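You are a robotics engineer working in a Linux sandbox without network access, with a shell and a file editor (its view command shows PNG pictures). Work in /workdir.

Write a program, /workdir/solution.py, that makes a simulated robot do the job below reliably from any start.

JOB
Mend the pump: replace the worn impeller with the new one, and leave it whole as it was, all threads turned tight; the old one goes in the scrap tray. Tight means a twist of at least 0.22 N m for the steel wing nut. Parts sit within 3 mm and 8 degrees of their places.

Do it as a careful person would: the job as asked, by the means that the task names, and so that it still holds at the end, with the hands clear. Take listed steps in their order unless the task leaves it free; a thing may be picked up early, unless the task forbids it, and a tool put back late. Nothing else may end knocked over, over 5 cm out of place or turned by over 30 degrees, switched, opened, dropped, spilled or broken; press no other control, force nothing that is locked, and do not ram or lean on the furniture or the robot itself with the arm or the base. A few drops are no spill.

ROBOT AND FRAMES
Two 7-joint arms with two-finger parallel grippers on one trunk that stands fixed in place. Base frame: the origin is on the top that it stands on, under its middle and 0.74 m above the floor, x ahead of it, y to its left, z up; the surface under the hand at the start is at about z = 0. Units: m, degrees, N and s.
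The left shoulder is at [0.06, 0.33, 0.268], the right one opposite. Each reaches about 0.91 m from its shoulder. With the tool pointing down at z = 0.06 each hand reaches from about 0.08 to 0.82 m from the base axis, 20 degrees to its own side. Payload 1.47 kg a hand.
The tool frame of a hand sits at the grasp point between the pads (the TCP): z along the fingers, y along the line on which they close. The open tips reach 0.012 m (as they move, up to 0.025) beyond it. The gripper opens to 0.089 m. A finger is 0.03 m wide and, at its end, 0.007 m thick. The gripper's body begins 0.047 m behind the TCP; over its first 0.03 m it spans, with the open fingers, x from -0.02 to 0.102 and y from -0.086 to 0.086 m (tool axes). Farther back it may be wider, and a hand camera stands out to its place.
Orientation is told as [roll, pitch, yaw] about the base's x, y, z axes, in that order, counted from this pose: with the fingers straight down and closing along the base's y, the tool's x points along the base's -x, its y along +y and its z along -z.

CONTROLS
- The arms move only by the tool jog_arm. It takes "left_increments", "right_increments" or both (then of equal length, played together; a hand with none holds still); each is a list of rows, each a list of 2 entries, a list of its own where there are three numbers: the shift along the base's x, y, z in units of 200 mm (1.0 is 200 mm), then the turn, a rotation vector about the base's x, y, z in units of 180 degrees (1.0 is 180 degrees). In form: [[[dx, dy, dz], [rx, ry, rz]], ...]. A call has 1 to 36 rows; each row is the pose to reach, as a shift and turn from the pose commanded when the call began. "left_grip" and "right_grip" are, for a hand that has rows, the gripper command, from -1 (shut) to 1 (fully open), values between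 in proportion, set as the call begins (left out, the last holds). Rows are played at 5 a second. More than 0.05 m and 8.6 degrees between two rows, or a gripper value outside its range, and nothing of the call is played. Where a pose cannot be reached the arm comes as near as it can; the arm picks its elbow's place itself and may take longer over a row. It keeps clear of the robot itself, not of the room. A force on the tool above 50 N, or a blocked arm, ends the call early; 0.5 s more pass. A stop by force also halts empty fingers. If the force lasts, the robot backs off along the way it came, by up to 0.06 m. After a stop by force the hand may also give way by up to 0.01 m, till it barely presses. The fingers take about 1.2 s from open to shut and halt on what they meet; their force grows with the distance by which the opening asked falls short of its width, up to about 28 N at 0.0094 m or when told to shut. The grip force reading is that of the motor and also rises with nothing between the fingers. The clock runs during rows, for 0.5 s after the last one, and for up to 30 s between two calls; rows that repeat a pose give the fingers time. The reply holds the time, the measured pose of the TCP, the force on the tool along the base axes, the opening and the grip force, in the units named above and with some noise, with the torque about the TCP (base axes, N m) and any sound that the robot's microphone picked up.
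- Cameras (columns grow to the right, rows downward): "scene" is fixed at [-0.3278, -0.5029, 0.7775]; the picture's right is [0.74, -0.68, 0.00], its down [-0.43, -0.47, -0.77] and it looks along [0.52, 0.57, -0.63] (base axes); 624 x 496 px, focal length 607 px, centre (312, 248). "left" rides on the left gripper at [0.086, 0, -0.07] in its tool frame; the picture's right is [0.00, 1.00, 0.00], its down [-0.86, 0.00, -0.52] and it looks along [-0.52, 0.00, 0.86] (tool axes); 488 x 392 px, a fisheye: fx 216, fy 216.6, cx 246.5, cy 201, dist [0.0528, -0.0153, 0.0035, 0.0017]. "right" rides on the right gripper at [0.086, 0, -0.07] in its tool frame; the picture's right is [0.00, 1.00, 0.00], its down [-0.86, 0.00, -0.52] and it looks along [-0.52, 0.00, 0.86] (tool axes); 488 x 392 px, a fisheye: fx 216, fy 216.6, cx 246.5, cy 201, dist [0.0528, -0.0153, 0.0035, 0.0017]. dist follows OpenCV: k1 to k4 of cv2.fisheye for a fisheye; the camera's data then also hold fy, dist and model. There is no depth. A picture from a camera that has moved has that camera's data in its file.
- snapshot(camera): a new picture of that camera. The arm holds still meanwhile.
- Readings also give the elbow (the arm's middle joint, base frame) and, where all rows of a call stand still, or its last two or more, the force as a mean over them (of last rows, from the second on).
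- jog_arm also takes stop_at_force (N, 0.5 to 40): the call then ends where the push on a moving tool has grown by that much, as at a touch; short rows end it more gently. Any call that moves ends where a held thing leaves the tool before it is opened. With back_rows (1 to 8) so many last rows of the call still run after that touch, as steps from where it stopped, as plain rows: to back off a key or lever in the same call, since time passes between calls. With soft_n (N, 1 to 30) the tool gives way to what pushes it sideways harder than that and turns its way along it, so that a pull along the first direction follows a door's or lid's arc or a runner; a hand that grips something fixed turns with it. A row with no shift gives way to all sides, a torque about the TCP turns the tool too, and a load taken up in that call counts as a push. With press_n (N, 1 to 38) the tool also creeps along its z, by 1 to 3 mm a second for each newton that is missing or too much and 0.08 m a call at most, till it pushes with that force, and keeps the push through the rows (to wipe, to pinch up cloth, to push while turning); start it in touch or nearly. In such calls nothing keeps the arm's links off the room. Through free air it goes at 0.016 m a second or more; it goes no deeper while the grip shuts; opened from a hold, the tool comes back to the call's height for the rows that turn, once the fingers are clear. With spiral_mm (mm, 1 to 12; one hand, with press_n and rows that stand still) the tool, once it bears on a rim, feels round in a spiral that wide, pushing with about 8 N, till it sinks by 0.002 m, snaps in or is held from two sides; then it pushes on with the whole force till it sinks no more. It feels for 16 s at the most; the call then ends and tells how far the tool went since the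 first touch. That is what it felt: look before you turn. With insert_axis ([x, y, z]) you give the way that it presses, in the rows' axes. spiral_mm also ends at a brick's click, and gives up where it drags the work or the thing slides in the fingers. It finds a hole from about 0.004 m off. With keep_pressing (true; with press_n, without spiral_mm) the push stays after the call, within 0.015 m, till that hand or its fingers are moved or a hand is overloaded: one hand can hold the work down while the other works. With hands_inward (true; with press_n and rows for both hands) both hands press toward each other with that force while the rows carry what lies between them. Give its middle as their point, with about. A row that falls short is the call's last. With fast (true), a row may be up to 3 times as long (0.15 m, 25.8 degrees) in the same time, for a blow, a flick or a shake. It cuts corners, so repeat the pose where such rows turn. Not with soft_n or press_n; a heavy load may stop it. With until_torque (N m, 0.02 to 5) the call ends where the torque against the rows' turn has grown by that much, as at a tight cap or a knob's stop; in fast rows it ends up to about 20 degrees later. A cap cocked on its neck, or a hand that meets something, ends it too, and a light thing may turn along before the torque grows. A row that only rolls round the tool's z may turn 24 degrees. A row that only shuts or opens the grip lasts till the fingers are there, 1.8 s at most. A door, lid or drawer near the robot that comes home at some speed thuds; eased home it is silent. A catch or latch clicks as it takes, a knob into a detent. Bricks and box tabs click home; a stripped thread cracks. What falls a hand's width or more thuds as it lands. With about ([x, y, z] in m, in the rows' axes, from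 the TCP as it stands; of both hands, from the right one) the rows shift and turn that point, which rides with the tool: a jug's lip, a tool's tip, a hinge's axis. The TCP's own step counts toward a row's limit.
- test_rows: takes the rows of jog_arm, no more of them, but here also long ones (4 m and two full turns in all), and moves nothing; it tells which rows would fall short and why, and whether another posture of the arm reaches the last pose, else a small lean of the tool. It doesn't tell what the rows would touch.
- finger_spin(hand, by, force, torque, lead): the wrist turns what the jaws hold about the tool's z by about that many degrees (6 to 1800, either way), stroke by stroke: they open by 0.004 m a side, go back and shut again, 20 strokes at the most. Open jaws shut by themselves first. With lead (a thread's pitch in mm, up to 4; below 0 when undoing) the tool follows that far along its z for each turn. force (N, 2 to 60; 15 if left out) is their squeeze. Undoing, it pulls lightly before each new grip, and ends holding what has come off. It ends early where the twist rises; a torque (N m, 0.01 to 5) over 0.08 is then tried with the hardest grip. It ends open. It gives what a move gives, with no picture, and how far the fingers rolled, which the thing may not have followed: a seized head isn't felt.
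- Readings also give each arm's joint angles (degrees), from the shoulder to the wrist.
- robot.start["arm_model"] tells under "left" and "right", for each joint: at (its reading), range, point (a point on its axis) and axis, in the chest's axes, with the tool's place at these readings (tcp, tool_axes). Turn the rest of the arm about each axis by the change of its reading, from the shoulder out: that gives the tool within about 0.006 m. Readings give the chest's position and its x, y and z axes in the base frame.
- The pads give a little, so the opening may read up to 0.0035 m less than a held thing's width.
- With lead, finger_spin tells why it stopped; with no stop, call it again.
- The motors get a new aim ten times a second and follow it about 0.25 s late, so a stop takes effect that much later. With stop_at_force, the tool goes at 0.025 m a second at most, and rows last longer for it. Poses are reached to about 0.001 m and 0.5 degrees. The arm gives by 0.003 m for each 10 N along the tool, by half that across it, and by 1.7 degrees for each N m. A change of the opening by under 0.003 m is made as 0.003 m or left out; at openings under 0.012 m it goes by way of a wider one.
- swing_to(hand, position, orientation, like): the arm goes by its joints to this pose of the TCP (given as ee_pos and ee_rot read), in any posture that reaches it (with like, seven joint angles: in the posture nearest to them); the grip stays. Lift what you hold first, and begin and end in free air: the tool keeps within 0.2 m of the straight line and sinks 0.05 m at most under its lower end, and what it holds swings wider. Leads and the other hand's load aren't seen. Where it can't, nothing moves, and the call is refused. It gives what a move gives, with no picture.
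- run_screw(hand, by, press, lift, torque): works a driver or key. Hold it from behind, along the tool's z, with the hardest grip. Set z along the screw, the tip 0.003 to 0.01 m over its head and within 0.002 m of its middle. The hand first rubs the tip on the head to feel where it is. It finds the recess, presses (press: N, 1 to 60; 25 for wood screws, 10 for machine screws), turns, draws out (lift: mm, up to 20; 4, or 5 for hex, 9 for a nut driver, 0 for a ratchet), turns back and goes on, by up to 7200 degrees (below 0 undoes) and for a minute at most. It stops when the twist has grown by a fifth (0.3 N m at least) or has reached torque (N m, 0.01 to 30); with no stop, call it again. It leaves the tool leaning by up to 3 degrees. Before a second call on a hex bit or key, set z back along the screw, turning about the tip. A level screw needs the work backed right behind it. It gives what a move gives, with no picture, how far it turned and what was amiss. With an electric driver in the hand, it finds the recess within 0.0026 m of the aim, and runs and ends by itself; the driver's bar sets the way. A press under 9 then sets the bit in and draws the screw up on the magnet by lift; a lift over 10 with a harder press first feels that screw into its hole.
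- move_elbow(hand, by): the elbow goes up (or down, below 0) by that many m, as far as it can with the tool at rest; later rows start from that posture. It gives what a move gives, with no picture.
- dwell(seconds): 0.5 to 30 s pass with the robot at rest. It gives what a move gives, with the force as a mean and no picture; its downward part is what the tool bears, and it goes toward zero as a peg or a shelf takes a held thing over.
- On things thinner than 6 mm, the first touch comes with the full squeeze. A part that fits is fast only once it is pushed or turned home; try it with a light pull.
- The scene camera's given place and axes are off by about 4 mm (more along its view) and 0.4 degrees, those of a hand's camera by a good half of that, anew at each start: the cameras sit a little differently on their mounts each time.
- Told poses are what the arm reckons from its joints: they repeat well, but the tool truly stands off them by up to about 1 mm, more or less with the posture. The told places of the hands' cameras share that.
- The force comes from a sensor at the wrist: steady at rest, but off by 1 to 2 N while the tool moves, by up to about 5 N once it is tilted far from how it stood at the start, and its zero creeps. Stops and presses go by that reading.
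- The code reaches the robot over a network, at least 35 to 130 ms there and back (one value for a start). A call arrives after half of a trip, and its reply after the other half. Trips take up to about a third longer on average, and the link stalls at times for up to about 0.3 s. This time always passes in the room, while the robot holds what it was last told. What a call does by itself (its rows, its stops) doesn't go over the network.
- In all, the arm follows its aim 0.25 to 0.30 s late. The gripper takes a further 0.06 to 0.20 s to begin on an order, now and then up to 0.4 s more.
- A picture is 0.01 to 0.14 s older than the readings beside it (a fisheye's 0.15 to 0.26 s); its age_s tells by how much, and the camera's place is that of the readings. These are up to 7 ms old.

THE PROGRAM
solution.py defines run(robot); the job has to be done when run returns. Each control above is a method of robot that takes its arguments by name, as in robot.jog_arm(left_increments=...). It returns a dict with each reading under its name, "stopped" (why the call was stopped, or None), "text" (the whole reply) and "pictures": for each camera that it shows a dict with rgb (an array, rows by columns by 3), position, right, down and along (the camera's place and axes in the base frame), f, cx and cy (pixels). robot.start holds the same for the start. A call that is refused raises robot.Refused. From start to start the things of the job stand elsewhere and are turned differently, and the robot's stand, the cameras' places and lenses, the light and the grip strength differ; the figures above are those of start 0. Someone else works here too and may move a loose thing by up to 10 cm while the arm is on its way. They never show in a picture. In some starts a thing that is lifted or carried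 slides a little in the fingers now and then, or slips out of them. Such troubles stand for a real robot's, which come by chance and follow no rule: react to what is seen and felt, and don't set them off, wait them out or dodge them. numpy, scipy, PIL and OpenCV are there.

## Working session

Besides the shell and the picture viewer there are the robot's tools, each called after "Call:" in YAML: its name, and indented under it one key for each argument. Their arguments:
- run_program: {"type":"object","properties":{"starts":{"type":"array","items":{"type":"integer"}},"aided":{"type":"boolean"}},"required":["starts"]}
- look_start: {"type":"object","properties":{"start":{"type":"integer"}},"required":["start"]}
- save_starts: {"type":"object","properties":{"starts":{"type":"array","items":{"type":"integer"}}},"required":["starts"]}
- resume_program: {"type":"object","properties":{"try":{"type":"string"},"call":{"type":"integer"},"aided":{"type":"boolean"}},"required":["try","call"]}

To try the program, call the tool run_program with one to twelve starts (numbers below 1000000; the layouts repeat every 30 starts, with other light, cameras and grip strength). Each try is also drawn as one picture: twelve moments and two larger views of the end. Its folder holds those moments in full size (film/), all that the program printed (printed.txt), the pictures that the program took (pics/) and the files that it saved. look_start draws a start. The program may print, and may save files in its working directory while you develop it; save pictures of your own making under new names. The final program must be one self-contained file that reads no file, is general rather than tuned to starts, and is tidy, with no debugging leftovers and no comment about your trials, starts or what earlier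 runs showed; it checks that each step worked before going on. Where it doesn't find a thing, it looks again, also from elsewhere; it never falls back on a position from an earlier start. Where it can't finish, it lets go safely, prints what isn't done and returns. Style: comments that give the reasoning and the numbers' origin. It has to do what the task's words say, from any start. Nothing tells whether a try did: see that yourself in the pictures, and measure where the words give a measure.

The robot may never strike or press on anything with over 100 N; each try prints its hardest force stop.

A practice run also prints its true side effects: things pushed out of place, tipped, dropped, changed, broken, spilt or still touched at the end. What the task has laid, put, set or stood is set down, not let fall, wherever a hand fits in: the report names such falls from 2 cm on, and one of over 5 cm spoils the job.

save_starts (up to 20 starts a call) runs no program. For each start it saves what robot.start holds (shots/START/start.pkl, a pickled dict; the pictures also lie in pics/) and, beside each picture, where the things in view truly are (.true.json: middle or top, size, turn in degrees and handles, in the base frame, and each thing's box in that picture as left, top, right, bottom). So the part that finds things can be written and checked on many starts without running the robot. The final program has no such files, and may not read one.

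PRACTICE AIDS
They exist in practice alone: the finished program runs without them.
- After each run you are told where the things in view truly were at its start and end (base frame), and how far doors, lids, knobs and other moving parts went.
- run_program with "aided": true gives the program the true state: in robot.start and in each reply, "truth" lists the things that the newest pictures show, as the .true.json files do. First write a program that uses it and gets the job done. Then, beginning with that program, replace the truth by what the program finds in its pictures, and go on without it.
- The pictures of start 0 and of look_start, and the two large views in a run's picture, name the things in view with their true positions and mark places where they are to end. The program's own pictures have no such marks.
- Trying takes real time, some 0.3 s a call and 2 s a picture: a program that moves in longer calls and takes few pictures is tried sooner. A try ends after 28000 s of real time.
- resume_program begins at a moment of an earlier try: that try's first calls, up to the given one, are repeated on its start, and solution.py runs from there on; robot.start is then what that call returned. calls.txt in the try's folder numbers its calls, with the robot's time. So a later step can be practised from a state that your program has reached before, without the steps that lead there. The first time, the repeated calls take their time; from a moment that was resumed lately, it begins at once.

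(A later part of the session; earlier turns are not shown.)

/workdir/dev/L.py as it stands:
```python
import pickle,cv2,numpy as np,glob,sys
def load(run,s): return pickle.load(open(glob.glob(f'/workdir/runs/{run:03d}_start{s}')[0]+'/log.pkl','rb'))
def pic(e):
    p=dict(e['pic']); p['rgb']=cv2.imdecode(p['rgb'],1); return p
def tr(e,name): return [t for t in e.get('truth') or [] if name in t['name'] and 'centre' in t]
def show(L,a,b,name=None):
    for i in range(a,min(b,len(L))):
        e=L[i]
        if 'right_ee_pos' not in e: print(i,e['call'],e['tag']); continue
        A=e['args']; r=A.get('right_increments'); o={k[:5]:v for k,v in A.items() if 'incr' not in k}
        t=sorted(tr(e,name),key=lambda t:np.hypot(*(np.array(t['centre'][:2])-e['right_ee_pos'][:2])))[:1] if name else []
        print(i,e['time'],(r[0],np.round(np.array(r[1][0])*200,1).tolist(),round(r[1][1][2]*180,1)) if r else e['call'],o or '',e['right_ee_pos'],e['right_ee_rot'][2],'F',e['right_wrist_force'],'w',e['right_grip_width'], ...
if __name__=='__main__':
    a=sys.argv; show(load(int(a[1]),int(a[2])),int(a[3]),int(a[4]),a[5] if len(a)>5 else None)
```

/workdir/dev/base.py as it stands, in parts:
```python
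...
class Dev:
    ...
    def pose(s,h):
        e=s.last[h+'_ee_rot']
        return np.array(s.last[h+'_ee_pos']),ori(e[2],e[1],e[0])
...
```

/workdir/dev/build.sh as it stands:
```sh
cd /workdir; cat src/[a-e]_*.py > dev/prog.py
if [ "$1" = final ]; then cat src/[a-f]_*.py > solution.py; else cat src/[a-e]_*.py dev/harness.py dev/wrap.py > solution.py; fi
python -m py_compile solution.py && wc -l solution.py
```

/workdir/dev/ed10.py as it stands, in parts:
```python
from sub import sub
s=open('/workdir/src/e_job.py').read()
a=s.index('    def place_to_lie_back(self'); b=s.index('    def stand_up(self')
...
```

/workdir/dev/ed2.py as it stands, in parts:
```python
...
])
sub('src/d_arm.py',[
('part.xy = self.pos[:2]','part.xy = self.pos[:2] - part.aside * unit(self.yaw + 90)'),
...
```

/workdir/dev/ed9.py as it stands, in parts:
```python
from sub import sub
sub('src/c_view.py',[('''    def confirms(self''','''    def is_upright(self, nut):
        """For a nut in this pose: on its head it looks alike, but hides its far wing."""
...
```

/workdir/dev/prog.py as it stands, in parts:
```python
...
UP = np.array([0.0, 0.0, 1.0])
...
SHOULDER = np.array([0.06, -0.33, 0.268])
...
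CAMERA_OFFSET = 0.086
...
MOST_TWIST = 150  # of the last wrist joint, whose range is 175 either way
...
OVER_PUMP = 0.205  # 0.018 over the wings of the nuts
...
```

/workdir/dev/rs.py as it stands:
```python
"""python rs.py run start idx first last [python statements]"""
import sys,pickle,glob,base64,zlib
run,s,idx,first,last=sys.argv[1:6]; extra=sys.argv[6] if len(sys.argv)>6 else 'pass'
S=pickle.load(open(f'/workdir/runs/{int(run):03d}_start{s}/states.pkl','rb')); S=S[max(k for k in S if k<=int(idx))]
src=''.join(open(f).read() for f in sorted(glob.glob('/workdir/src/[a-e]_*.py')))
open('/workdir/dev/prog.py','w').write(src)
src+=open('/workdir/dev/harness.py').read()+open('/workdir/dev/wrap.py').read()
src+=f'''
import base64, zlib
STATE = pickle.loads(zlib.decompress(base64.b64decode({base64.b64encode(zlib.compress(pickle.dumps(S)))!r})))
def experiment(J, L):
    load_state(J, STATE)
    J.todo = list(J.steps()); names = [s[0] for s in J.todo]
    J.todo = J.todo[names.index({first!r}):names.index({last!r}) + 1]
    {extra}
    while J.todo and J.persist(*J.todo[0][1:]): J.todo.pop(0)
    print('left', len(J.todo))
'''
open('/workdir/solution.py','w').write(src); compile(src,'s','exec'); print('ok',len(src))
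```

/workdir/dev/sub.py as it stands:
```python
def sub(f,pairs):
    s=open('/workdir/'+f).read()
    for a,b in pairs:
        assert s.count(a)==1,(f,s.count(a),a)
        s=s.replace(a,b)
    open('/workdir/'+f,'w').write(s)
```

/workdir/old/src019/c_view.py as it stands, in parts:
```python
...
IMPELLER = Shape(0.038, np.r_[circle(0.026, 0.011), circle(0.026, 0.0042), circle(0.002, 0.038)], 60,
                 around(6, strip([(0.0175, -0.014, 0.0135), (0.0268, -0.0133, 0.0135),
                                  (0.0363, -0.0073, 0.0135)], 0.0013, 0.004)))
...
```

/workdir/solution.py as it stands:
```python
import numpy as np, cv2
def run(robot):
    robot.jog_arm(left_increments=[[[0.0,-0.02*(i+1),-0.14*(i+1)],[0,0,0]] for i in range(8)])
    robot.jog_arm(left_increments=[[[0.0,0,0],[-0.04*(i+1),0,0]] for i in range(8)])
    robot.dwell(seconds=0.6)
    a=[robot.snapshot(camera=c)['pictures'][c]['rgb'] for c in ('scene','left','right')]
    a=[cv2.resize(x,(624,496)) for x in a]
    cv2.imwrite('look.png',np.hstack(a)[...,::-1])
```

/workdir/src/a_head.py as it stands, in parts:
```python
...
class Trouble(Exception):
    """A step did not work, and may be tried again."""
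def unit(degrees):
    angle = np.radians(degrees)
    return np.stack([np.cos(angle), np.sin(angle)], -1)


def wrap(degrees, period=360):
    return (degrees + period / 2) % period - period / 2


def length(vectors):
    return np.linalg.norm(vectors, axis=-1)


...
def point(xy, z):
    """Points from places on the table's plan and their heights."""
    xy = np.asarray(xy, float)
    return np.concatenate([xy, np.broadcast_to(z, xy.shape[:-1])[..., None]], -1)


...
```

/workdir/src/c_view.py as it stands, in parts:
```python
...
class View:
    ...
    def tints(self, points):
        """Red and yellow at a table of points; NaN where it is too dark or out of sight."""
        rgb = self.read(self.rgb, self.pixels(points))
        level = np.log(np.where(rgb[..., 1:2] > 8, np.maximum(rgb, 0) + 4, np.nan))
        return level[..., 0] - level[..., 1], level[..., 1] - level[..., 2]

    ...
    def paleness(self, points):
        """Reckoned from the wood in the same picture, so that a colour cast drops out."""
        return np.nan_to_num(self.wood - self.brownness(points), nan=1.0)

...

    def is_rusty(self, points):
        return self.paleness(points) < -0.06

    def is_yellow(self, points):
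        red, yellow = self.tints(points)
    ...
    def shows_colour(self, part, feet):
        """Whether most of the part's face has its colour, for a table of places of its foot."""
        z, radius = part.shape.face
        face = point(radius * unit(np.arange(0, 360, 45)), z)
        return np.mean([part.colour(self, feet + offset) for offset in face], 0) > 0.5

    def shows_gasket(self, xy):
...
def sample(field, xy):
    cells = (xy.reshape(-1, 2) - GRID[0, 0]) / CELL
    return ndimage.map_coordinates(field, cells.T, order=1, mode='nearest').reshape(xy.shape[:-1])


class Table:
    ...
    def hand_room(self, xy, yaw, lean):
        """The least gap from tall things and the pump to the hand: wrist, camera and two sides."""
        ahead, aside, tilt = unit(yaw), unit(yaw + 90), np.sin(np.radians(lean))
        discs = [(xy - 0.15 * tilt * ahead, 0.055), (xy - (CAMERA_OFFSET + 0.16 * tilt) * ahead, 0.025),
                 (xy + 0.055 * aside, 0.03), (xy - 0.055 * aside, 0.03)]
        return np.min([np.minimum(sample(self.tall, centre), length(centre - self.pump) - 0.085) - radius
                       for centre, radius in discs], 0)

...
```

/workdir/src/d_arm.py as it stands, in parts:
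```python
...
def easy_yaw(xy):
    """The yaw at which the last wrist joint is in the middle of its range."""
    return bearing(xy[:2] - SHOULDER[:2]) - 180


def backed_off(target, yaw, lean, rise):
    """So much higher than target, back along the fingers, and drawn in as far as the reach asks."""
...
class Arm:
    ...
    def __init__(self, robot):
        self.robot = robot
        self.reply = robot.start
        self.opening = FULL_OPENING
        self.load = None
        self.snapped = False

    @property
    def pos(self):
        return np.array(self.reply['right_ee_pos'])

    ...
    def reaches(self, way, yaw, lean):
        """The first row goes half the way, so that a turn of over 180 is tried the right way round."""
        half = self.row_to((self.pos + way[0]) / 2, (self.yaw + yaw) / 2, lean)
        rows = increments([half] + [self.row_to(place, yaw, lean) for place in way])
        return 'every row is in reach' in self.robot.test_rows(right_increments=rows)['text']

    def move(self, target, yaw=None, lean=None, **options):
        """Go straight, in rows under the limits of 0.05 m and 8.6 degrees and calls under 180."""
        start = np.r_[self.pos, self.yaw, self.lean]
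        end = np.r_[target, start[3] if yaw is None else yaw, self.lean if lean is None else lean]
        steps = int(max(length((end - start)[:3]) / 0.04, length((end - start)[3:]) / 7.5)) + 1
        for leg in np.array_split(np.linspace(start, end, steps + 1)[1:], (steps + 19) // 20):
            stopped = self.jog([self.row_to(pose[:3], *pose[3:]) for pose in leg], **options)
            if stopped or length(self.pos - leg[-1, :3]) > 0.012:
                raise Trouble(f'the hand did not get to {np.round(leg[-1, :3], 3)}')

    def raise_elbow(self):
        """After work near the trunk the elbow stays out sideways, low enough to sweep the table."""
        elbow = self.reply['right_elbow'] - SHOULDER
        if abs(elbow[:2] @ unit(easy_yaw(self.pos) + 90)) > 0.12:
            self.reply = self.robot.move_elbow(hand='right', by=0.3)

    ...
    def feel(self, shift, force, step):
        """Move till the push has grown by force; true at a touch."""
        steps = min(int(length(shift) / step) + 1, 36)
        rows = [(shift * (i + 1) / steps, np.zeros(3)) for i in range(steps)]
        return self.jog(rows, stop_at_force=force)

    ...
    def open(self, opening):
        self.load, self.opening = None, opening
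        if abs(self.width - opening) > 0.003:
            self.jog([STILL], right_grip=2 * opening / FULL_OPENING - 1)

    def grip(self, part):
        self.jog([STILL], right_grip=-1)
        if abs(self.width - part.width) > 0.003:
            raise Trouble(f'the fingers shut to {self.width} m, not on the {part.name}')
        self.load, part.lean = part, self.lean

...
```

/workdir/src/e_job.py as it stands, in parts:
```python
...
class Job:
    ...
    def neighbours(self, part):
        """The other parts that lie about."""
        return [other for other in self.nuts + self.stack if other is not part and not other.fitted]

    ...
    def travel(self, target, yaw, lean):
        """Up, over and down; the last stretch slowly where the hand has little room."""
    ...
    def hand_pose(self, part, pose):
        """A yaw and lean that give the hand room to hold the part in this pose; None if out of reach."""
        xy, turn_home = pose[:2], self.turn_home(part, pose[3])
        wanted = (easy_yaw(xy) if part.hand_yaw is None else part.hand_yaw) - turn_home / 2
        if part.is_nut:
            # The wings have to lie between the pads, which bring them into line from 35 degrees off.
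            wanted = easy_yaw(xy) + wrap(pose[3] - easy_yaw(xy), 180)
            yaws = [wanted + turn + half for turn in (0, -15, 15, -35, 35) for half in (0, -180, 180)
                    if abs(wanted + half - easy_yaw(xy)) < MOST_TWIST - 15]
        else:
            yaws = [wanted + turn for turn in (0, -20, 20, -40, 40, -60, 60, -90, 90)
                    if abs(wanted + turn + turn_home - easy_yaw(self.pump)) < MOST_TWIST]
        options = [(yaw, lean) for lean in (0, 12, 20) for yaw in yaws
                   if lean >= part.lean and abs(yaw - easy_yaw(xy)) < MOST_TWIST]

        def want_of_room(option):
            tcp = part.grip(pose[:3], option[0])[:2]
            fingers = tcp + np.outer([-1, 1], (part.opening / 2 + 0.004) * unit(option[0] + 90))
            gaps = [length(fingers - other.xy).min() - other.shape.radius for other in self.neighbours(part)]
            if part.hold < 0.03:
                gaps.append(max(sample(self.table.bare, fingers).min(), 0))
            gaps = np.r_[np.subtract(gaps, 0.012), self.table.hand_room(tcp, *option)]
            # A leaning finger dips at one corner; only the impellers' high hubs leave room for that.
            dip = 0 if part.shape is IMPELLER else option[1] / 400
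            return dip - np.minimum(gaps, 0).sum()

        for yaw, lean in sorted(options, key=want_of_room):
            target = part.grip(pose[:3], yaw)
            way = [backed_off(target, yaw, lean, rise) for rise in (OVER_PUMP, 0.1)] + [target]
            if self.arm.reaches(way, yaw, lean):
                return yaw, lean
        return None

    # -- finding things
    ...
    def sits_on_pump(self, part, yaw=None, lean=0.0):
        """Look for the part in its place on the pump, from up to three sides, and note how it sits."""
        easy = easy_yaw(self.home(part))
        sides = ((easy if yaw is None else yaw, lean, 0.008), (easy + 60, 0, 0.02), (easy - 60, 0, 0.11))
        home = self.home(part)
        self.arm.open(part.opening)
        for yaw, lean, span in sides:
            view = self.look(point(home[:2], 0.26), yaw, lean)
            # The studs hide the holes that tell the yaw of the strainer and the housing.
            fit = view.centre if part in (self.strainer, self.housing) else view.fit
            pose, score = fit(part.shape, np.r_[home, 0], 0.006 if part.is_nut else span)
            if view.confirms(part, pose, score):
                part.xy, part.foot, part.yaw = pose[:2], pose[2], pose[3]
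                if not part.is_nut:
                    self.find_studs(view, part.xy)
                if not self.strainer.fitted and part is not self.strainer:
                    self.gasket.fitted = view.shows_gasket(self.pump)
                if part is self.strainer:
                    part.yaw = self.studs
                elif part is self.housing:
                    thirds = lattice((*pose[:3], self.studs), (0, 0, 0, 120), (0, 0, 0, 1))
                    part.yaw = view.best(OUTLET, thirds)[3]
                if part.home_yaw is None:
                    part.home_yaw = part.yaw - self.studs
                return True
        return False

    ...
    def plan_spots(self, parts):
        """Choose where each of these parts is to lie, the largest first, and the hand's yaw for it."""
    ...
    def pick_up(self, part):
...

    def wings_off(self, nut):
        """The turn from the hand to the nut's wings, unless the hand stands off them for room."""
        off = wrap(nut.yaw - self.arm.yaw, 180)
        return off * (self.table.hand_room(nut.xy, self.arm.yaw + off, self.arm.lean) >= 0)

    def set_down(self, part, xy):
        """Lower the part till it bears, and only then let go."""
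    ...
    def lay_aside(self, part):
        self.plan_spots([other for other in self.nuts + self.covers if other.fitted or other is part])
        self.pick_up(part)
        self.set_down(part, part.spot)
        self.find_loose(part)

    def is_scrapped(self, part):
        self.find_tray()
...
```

```bash
cd /workdir/dev; cp -r ../src ../old/src32; python - <<'E'
from sub import sub
sub('src/c_view.py',[("""    def is_rusty(self, points):
        return self.paleness(points) < -0.06
""","""    def is_rusty(self, points):
        red, yellow = self.tints(points)
        return ((red + yellow) / 2 > self.wood + 0.06) & (abs(yellow - red - 0.05) < 0.3)
"""),
('''        """Whether most of the part's face has its colour, for a table of places of its foot."""
        z, radius = part.shape.face
        face = point(radius * unit(np.arange(0, 360, 45)), z)
        return np.mean([part.colour(self, feet + offset) for offset in face], 0) > 0.5
''','''        """Whether most of the part's lit face has its colour, for a table of places of its foot."""
        z, radius = part.shape.face
        face = [feet + offset for offset in point(radius * unit(np.arange(0, 360, 45)), z)]
        lit = sum(np.isfinite(self.tints(points)[0]) for points in face)
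        return sum(part.colour(self, points) for points in face) > np.maximum(lit / 2, 2)
'''),
('''to the hand: wrist, camera and two sides."""
        ahead, aside, tilt = unit(yaw), unit(yaw + 90), np.sin(np.radians(lean))
        discs = [(xy - 0.15 * tilt * ahead, 0.055), (xy - (CAMERA_OFFSET + 0.16 * tilt) * ahead, 0.025),
                 (xy + 0.055 * aside, 0.03), (xy - 0.055 * aside, 0.03)]
''','''to the hand's wrist, camera and body."""
        ahead, aside, tilt = unit(yaw), unit(yaw + 90), np.sin(np.radians(lean))
        discs = [(xy - 0.15 * tilt * ahead, 0.055), (xy - (CAMERA_OFFSET + 0.16 * tilt) * ahead, 0.025)]
        discs += [(xy - 0.07 * tilt * ahead + side * aside, 0.03) for side in (-0.055, 0, 0.055)]
''')])
sub('src/d_arm.py',[("""        self.snapped = False

""","""        self.snapped = False
        self.blocked = []  # places, yaws and leans at which the hand has been held up

"""),
("""                raise Trouble(f'the hand did not get to {np.round(leg[-1, :3], 3)}')
""","""                raise self.held_up(np.round(leg[-1, :3], 3))
"""),
("""    def move(self, target,""","""    def held_up(self, goal):
        self.blocked.append((self.pos[:2], self.yaw, self.lean))
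        return Trouble(f'the hand did not get to {goal}')

    def move(self, target,"""),
("""        elbow = self.reply['right_elbow'] - SHOULDER
        if abs(elbow[:2] @ unit(easy_yaw(self.pos) + 90)) > 0.12:
""","""        aside = (self.reply['right_elbow'] - SHOULDER)[:2] @ unit(easy_yaw(self.pos) + 90)
        if abs(aside) > 0.12 and length((self.pos - SHOULDER)[:2]) > 0.2:
""")])
sub('src/e_job.py',[("""for turn in (0, -20, 20, -40, 40, -60, 60, -90, 90)
                    if abs(wanted + turn + turn_home - easy_yaw(self.pump)) < MOST_TWIST]
        options = [(yaw, lean) for lean in (0, 12, 20) for yaw in yaws
""","""for turn in sorted(range(-140, 141, 20), key=abs)
                    if abs(wanted + turn + turn_home - easy_yaw(self.pump)) < MOST_TWIST]
        options = [(yaw, lean) for lean in (0, 12, 20, 28) for yaw in yaws
"""),
("""        def want_of_room(option):
            tcp = part.grip(pose[:3], option[0])[:2]
            fingers = tcp + np.outer([-1, 1], (part.opening / 2 + 0.004) * unit(option[0] + 90))
            gaps = [length(fingers - other.xy).min() - other.shape.radius for other in self.neighbours(part)]
            if part.hold < 0.03:
                gaps.append(max(sample(self.table.bare, fingers).min(), 0))
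            gaps = np.r_[np.subtract(gaps, 0.012), self.table.hand_room(tcp, *option)]
            # A leaning finger dips at one corner; only the impellers' high hubs leave room for that.
            dip = 0 if part.shape is IMPELLER else option[1] / 400
            return dip - np.minimum(gaps, 0).sum()

        for yaw, lean in sorted(options, key=want_of_room):
            target = part.grip(pose[:3], yaw)
            way = [backed_off(target, yaw, lean, rise) for rise in (OVER_PUMP, 0.1)] + [target]
            if self.arm.reaches(way, yaw, lean):
                return yaw, lean
        return None
""","""        for yaw, lean in sorted(options, key=lambda option: self.want_of_room(part, pose, *option)):
            target = part.grip(pose[:3], yaw)
            way = [backed_off(target, yaw, lean, rise) for rise in (OVER_PUMP, 0.1)]
            # The 0.015 to spare are for the elbow, which may come there by another way.
            if self.arm.reaches(way + [target - 0.015 * UP], yaw, lean):
                return yaw, lean
        return None

    def want_of_room(self, part, pose, yaw, lean):
        \"\"\"The sum of what is missing round a hand that holds the part in this pose.\"\"\"
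        tcp = part.grip(pose[:3], yaw)[:2]
        low = tcp + np.outer([-1, 1], (part.opening / 2 + 0.004) * unit(yaw + 90))
        if lean:  # which brings the camera down as low as the parts that lie about
            low = np.r_[low, tcp - np.outer([0.09, 0.115], unit(yaw))]
        gaps = [length(low - other.xy).min() - other.shape.radius for other in self.neighbours(part)]
        if part.hold < 0.03:
            gaps.append(max(sample(self.table.bare, low).min(), 0))
        want = -np.minimum(np.r_[np.subtract(gaps, 0.012), self.table.hand_room(tcp, yaw, lean)], 0).sum()
        if lean and part.shape is not IMPELLER:  # which then has to be taken afresh
            want += 0.015 + lean / 2000
        return want + 0.04 * sum(length(xy - tcp) < 0.06 and abs(wrap(its_yaw - yaw)) < 30 and lean <= its_lean
                                 for xy, its_yaw, its_lean in self.arm.blocked)
"""),
("""        arm.open(part.opening)
        self.travel(backed_off(target, yaw, arm.lean, 0.045), yaw, arm.lean)
        if arm.feel(target - arm.pos, 5, step=0.005):
            raise Trouble(f'the fingers met something on their way to the {part.name}')
""","""        if arm.lean and part.hold < 0.03:
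            target[2] += 0.003  # by so much a leaning finger dips at one corner
        arm.open(part.opening)
        self.travel(backed_off(target, yaw, arm.lean, 0.045), yaw, arm.lean)
        if arm.feel(target - arm.pos, 5, step=0.005) or length(target - arm.pos) > 0.005:
            raise arm.held_up(f'the {part.name}')
"""),
("""    def wings_off(self, nut):""","""    def take_afresh(self, part):
        \"\"\"A part that was fetched from a tight corner with a lean is laid down and taken upright.\"\"\"
        self.plan_spots([part])
        hand = self.hand_pose(part, np.r_[part.spot, 0, part.hand_yaw])
        if hand:
            part.hand_yaw = hand[0]
        self.set_down(part, part.spot)
        part.lean = 0.0
        self.pick_up(part)

    def wings_off(self, nut):"""),
("""        self.pick_up(part)
        if loose:
""","""        self.pick_up(part)
        if part.lean and part.shape is not IMPELLER:
            self.take_afresh(part)
        if loose:
""")])
E
grep -n "^41" ../runs/032_start34/steps.txt; python rs.py 32 34 460 'put on the impeller cap' 'put on the impeller cap' 'J.cap.xy=np.array([0.2558,0.083]); J.housing.xy=np.array([0.3097,0.1798])'
```

```text
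36:413/636s   see new impeller [0.1755, 0.0512, 0.112, -29.1775] 1.62 True
37:413/636s put on the impeller cap [0.1756, 0.051] -0.06
ok 102997
```

Call:
resume_program:
  try: "032_start34"
  call: 460
  aided: true

```text
start 34: the program ran to its end; ended at 772 s after 48 calls; force stops 0; side effects: none; picture: runs/034_start34/film.png
truly, at the start (base frame, m): pump gasket middle [0.175, 0.05, 0.101], turned -90.0 degrees; new impeller middle [0.086, -0.149, 0.013], turned 93.0 degrees; pump housing middle [0.184, 0.042, 0.129], turned -90.0 degrees; pump strainer middle [0.175, 0.05, 0.164], turned -90.0 degrees; steel wing nut middle [0.237, 0.05, 0.177], turned -90.0 degrees; steel wing nut middle [0.144, 0.104, 0.177], turned -90.0 degrees; steel wing nut middle [0.144, -0.004, 0.177], turned -90.0 degrees; scrap tray top [0.324, -0.181, 0.004], turned 82.0 degrees; pump leaflet middle [0.516, 0.079, 0.133], turned -91.0 degrees; pump motor middle [0.175, 0.05, 0.088], turned -90.0 degrees; scrap tray middle [0.324, -0.181, 0.014], turned -98.0 degrees
truly, at the end (base frame, m): pump gasket middle [0.309, 0.179, 0.002], turned -90.0 degrees; new impeller middle [0.175, 0.05, 0.125], turned 91.0 degrees; pump housing middle [0.318, 0.171, 0.029], turned -90.0 degrees; wear ring middle [0.33, -0.039, 0.007], turned -89.0 degrees; pump strainer middle [0.471, -0.28, 0.025], turned -90.0 degrees; impeller cap middle [0.175, 0.05, 0.145], turned -14.0 degrees; steel wing nut middle [0.209, -0.131, 0.01], turned -98.0 degrees; steel wing nut middle [0.299, -0.32, 0.01], turned -145.0 degrees; steel wing nut middle [0.368, -0.369, 0.01], turned -166.0 degrees; worn impeller middle [0.325, -0.186, 0.017], turned -89.0 degrees; scrap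 tray top [0.324, -0.181, 0.004], turned 82.0 degrees; pump motor middle [0.175, 0.05, 0.088], turned -90.0 degrees; scrap tray middle [0.324, -0.181, 0.014], turned -98.0 degrees; pump leaflet middle [0.516, 0.079, 0.133], turned -91.0 degrees
48/772s left 0
```

```bash
cd /workdir/dev; python - <<'E'
from L import *
L=load(34,34)
for i,e in enumerate(L[:30]):
    if e['call']=='jog_arm': print(i,e['right_ee_pos'],e['right_ee_rot'],e['right_grip_width'],e['right_wrist_force'],[(t['centre'],t['tilt']) for t in tr(e,'cap')],(e['stopped'] or '')[:30])
E
python rs.py 32 40 382 'put on the new impeller' 'put on the new impeller'
```

```text
1 [0.3289, 0.0871, 0.2312] [-0.1, -20.2, -177.1] 0.032 [0.2, -0.4, 0.0] [([0.255, 0.083, 0.006], 0)] 
2 [0.2766, 0.0839, 0.0865] [0.1, -19.9, -177.0] 0.032 [0.4, -0.2, 0.0] [([0.255, 0.083, 0.006], 0)] 
5 [0.2725, 0.0834, 0.0744] [0.2, -20.0, -177.1] 0.032 [0.2, -0.4, -0.1] [([0.255, 0.083, 0.006], 0)] 
6 [0.256, 0.0837, 0.0309] [0.2, -19.9, -177.1] 0.032 [0.3, -0.3, 0.0] [([0.255, 0.083, 0.006], 0)] 
7 [0.2561, 0.0838, 0.0312] [0.1, -19.9, -177.1] 0.032 [0.3, -0.3, -0.1] [([0.255, 0.083, 0.006], 0)] 
8 [0.2558, 0.0826, 0.03] [-0.3, -20.2, -176.9] 0.032 [0.2, -0.2, -0.3] [([0.255, 0.083, 0.006], 0)] 
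9 [0.2558, 0.0828, 0.0302] [0.1, -19.9, -177.1] 0.032 [0.4, -0.4, -0.2] [([0.255, 0.083, 0.006], 0)] 
10 [0.256, 0.0828, 0.0302] [0.1, -19.9, -177.1] 0.0175 [0.4, -0.3, -0.2] [([0.255, 0.082, 0.006], 0)] 
12 [0.3579, 0.0877, 0.3128] [0.2, -20.0, -177.1] 0.0175 [0.1, -0.1, -0.4] [([0.357, 0.087, 0.289], 0)] 
13 [0.3754, 0.109, 0.3126] [-0.1, -20.3, -116.8] 0.0175 [0.3, -0.1, -0.4] [([0.375, 0.108, 0.289], 1)] 
14 [0.3394, 0.0397, 0.093] [-0.4, -19.8, -116.9] 0.0175 [0.5, 0.1, 0.3] [([0.339, 0.039, 0.069], 1)] 
15 [0.3395, 0.0392, 0.0395] [-0.5, -19.8, -116.9] 0.0175 [0.3, -0.3, 0.1] [([0.339, 0.038, 0.015], 1)] 
16 [0.34, 0.0403, 0.0302] [-0.4, -19.7, -116.9] 0.0175 [0.2, 0.0, 0.2] [([0.339, 0.039, 0.006], 1)] stopped in row 7 (right hand):
17 [0.3399, 0.0402, 0.0301] [-0.4, -19.7, -116.9] 0.0315 [0.3, -0.2, -0.2] [([0.339, 0.039, 0.006], 0)] 
18 [0.3464, 0.054, 0.0748] [0.1, -19.9, -117.0] 0.0315 [0.2, -0.2, -0.5] [([0.339, 0.039, 0.006], 0)] 
20 [0.3399, 0.0408, 0.0872] [0.1, -0.2, -117.0] 0.0315 [0.0, -0.4, -0.2] [([0.339, 0.039, 0.006], 0)] 
23 [0.3406, 0.0395, 0.0728] [-0.3, 0.0, -117.1] 0.0315 [0.1, -0.5, -0.1] [([0.339, 0.039, 0.006], 0)] 
24 [0.3393, 0.0402, 0.027] [-0.3, 0.0, -117.0] 0.0315 [0.1, -0.3, 0.0] [([0.339, 0.039, 0.006], 0)] 
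25 [0.3389, 0.0394, 0.0269] [0.2, 0.2, -117.0] 0.0315 [-0.7, -0.6, -0.2] [([0.339, 0.039, 0.006], 0)] 
26 [0.3396, 0.0399, 0.0285] [0.0, 0.2, -117.1] 0.0315 [0.0, -0.5, -0.1] [([0.339, 0.039, 0.006], 0)] 
27 [0.3395, 0.0399, 0.027] [0.0, 0.2, -117.1] 0.0315 [0.1, -0.3, -0.3] [([0.339, 0.039, 0.006], 0)] 
28 [0.3396, 0.0401, 0.0271] [-0.2, -0.3, -117.1] 0.0175 [0.3, -0.3, -0.1] [([0.339, 0.039, 0.006], 0)] 
29 [0.339, 0.0394, 0.3126] [0.0, 0.1, -117.1] 0.0175 [0.1, 0.0, -0.2] [([0.338, 0.039, 0.292], 0)] 
ok 100860
```

Call:
resume_program:
  try: "032_start40"
  call: 382
  aided: true

```text
start 40: the program ran to its end; ended at 668 s after 50 calls; force stops 0; side effects: none; picture: runs/035_start40/film.png
truly, at the start (base frame, m): pump gasket middle [0.175, 0.05, 0.101], turned -90.0 degrees; new impeller middle [0.076, -0.209, 0.013], turned -55.0 degrees; pump housing middle [0.184, 0.042, 0.129], turned -90.0 degrees; pump strainer middle [0.175, 0.05, 0.164], turned -90.0 degrees; steel wing nut middle [0.237, 0.05, 0.177], turned -90.0 degrees; steel wing nut middle [0.144, 0.104, 0.177], turned -90.0 degrees; steel wing nut middle [0.144, -0.004, 0.177], turned -90.0 degrees; scrap tray top [0.235, -0.14, 0.004], turned -25.0 degrees; pump leaflet middle [0.43, 0.201, 0.133], turned -82.0 degrees; pump motor middle [0.175, 0.05, 0.088], turned -90.0 degrees; scrap tray middle [0.235, -0.14, 0.014], turned 155.0 degrees
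truly, at the end (base frame, m): pump gasket middle [0.419, -0.16, 0.002], turned -90.0 degrees; new impeller middle [0.175, 0.05, 0.125], turned -28.0 degrees; pump housing middle [0.428, -0.168, 0.029], turned -90.0 degrees; wear ring middle [0.31, -0.29, 0.007], turned -90.0 degrees; pump strainer middle [0.219, 0.209, 0.025], turned -90.0 degrees; impeller cap middle [0.469, -0.36, 0.006], turned -90.0 degrees; steel wing nut middle [0.41, -0.31, 0.01], turned -147.0 degrees; steel wing nut middle [0.361, -0.369, 0.01], turned -166.0 degrees; steel wing nut middle [0.5, -0.289, 0.01], turned -160.0 degrees; worn impeller middle [0.233, -0.142, 0.017], turned -90.0 degrees; scrap tray top [0.235, -0.14, 0.004], turned -25.0 degrees; pump motor middle [0.175, 0.051, 0.088], turned -90.0 degrees; scrap tray middle [0.235, -0.14, 0.014], turned 155.0 degrees; pump leaflet middle [0.43, 0.201, 0.133], turned -82.0 degrees
truly, parts that move: green mailer left lid wing turns from 90 (shut) to 0 (open) degrees: 0 at the start, 0 to 0 on the way, 0 at the end; green mailer left inner wall turns from 90 (shut) to 0 (open) degrees: -0 at the start, -0 to -0 on the way, -0 at the end; green mailer left back ear turns from 90 (shut) to 0 (open) degrees: 0 at the start, 0 to 0 on the way, 0 at the end; green mailer left wall top turns from 90 (shut) to 0 (open) degrees: -0 at the start, -0 to -0 on the way, -0 at the end; green mailer tuck flap turns from 90 (shut) to 0 (open) degrees: -0 at the start, -0 to -0 on the way, -0 at the end; green mailer left outer wall turns from 90 (shut) to 0 (open) degrees: -0 at the start, -0 to -0 on the way, -0 at the end; green mailer lid turns from 90 (shut) to 0 (open) degrees: -0 at the start, -0 to -0 on the way, -0 at the end
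50/668s left 0
```

```bash
cd /workdir/dev; python - <<'E'
from L import *
L=load(35,40)
for i,e in enumerate(L[:42]):
    if e['call'] in('jog_arm','move_elbow') and e['right_ee_pos'][0]<0.15: print(i,e['call'],e['right_ee_pos'],e['right_ee_rot'],e['right_joint angles'],(e['text'] or [''])[0][:60])
print(sum(e['call']=='test_rows' for e in L))
E
python rs.py 32 40 382 'put on the new impeller' 'put on the new impeller' 'return probe(J, L)'; cat >> ../solution.py <<'E'
def probe(J, L):
    import builtins
    for y in (-0.3,-0.26,-0.22,-0.18,-0.14,-0.1,-0.06):
        row=[]
        for x in (-0.04,0.0,0.04,0.08,0.12,0.16):
            xy=np.array([x,y])
            if length(xy-SHOULDER[:2])<0.095 or length(xy)<0.07: row.append('   ---   '); continue
            h=J.hand_pose(J.new,np.r_[xy,0,30.])
            row.append('  none   ' if not h else '%5.0f/%2d ' % (h[0]-easy_yaw(xy),h[1]))
        builtins.print(y,''.join(row))
E
```

```text
28 jog_arm [0.1017, -0.1437, 0.2298] [-0.1, -19.3, -112.0] [44.8, -44.3, 23.7, 148.6, 13.6, 92.9, -10.2] 
29 jog_arm [0.088, -0.1772, 0.1282] [0.0, -20.8, -112.0] [48.4, -45.3, 28.0, 166.0, 19.0, 78.4, -10.3] 
32 jog_arm [0.0819, -0.1938, 0.0843] [0.3, -19.9, -112.1] [51.5, -45.1, 30.7, 173.8, 23.3, 69.9, -10.0] 
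33 jog_arm [0.0756, -0.2075, 0.0405] [0.2, -19.9, -112.1] [59.4, -36.2, 26.6, 179.6, 22.7, 56.2, -5.8] 
34 jog_arm [0.0756, -0.2075, 0.0405] [0.1, -19.8, -112.1] [59.4, -36.2, 26.5, 179.6, 22.8, 56.2, -5.8] 
35 jog_arm [0.076, -0.208, 0.0405] [-0.2, -20.1, -112.0] [59.0, -35.9, 26.2, 179.5, 22.6, 56.3, -6.3] 
36 jog_arm [0.0753, -0.2078, 0.0401] [-0.3, -20.1, -111.9] [59.1, -35.7, 26.2, 179.5, 22.7, 56.2, -6.2] 
37 jog_arm [0.0758, -0.2074, 0.0415] [-0.1, -19.9, -112.0] [59.1, -36.2, 26.2, 179.4, 22.6, 56.5, -6.1] 
38 jog_arm [0.1033, -0.1402, 0.2424] [0.1, -20.1, -112.1] [51.5, -41.1, 18.1, 146.0, 10.1, 94.0, -5.8] 
27
ok 100874
```

Call:
resume_program:
  try: "032_start40"
  call: 382
  aided: true

```text
start 40: the program ran to its end; ended at 678 s after 518 calls; force stops 0; side effects: none; picture: runs/036_start40/film.png
truly, at the start (base frame, m): pump gasket middle [0.175, 0.05, 0.101], turned -90.0 degrees; new impeller middle [0.076, -0.209, 0.013], turned -55.0 degrees; pump housing middle [0.184, 0.042, 0.129], turned -90.0 degrees; pump strainer middle [0.175, 0.05, 0.164], turned -90.0 degrees; steel wing nut middle [0.237, 0.05, 0.177], turned -90.0 degrees; steel wing nut middle [0.144, 0.104, 0.177], turned -90.0 degrees; steel wing nut middle [0.144, -0.004, 0.177], turned -90.0 degrees; scrap tray top [0.235, -0.14, 0.004], turned -25.0 degrees; pump leaflet middle [0.43, 0.201, 0.133], turned -82.0 degrees; pump motor middle [0.175, 0.05, 0.088], turned -90.0 degrees; scrap tray middle [0.235, -0.14, 0.014], turned 155.0 degrees
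truly, at the end (base frame, m): pump gasket middle [0.419, -0.16, 0.002], turned -90.0 degrees; shaft seal middle [0.175, 0.051, 0.109], turned -90.0 degrees; new impeller middle [0.076, -0.209, 0.013], turned -55.0 degrees; pump housing middle [0.428, -0.168, 0.029], turned -90.0 degrees; wear ring middle [0.31, -0.29, 0.007], turned -90.0 degrees; pump strainer middle [0.219, 0.209, 0.025], turned -90.0 degrees; impeller cap middle [0.469, -0.36, 0.006], turned -90.0 degrees; steel wing nut middle [0.41, -0.31, 0.01], turned -147.0 degrees; steel wing nut middle [0.361, -0.369, 0.01], turned -166.0 degrees; steel wing nut middle [0.5, -0.289, 0.01], turned -160.0 degrees; worn impeller middle [0.233, -0.142, 0.017], turned -90.0 degrees; scrap tray top [0.235, -0.14, 0.004], turned -25.0 degrees; pump motor middle [0.175, 0.051, 0.088], turned -90.0 degrees; scrap tray middle [0.235, -0.14, 0.014], turned 155.0 degrees; pump leaflet middle [0.43, 0.201, 0.133], turned -82.0 degrees
-0.3   none      ---      ---      ---      ---       0/20 
-0.26   none      ---      ---      ---      ---       0/20 
-0.22   -40/12   -40/20     0/20     0/20     0/20   -40/12 
-0.18   -40/12   -20/12     0/12     0/12     0/12     0/ 0 
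-0.14   -20/ 0     0/ 0     0/ 0     0/ 0     0/ 0     0/ 0 
-0.1   none     -60/ 0   -20/ 0    20/ 0    40/ 0  -120/ 0 
-0.06   none      ---    -140/12   100/ 0   140/12  -140/20
```

```bash
cd /workdir/dev; sh build.sh
```

```text
1400 solution.py
```

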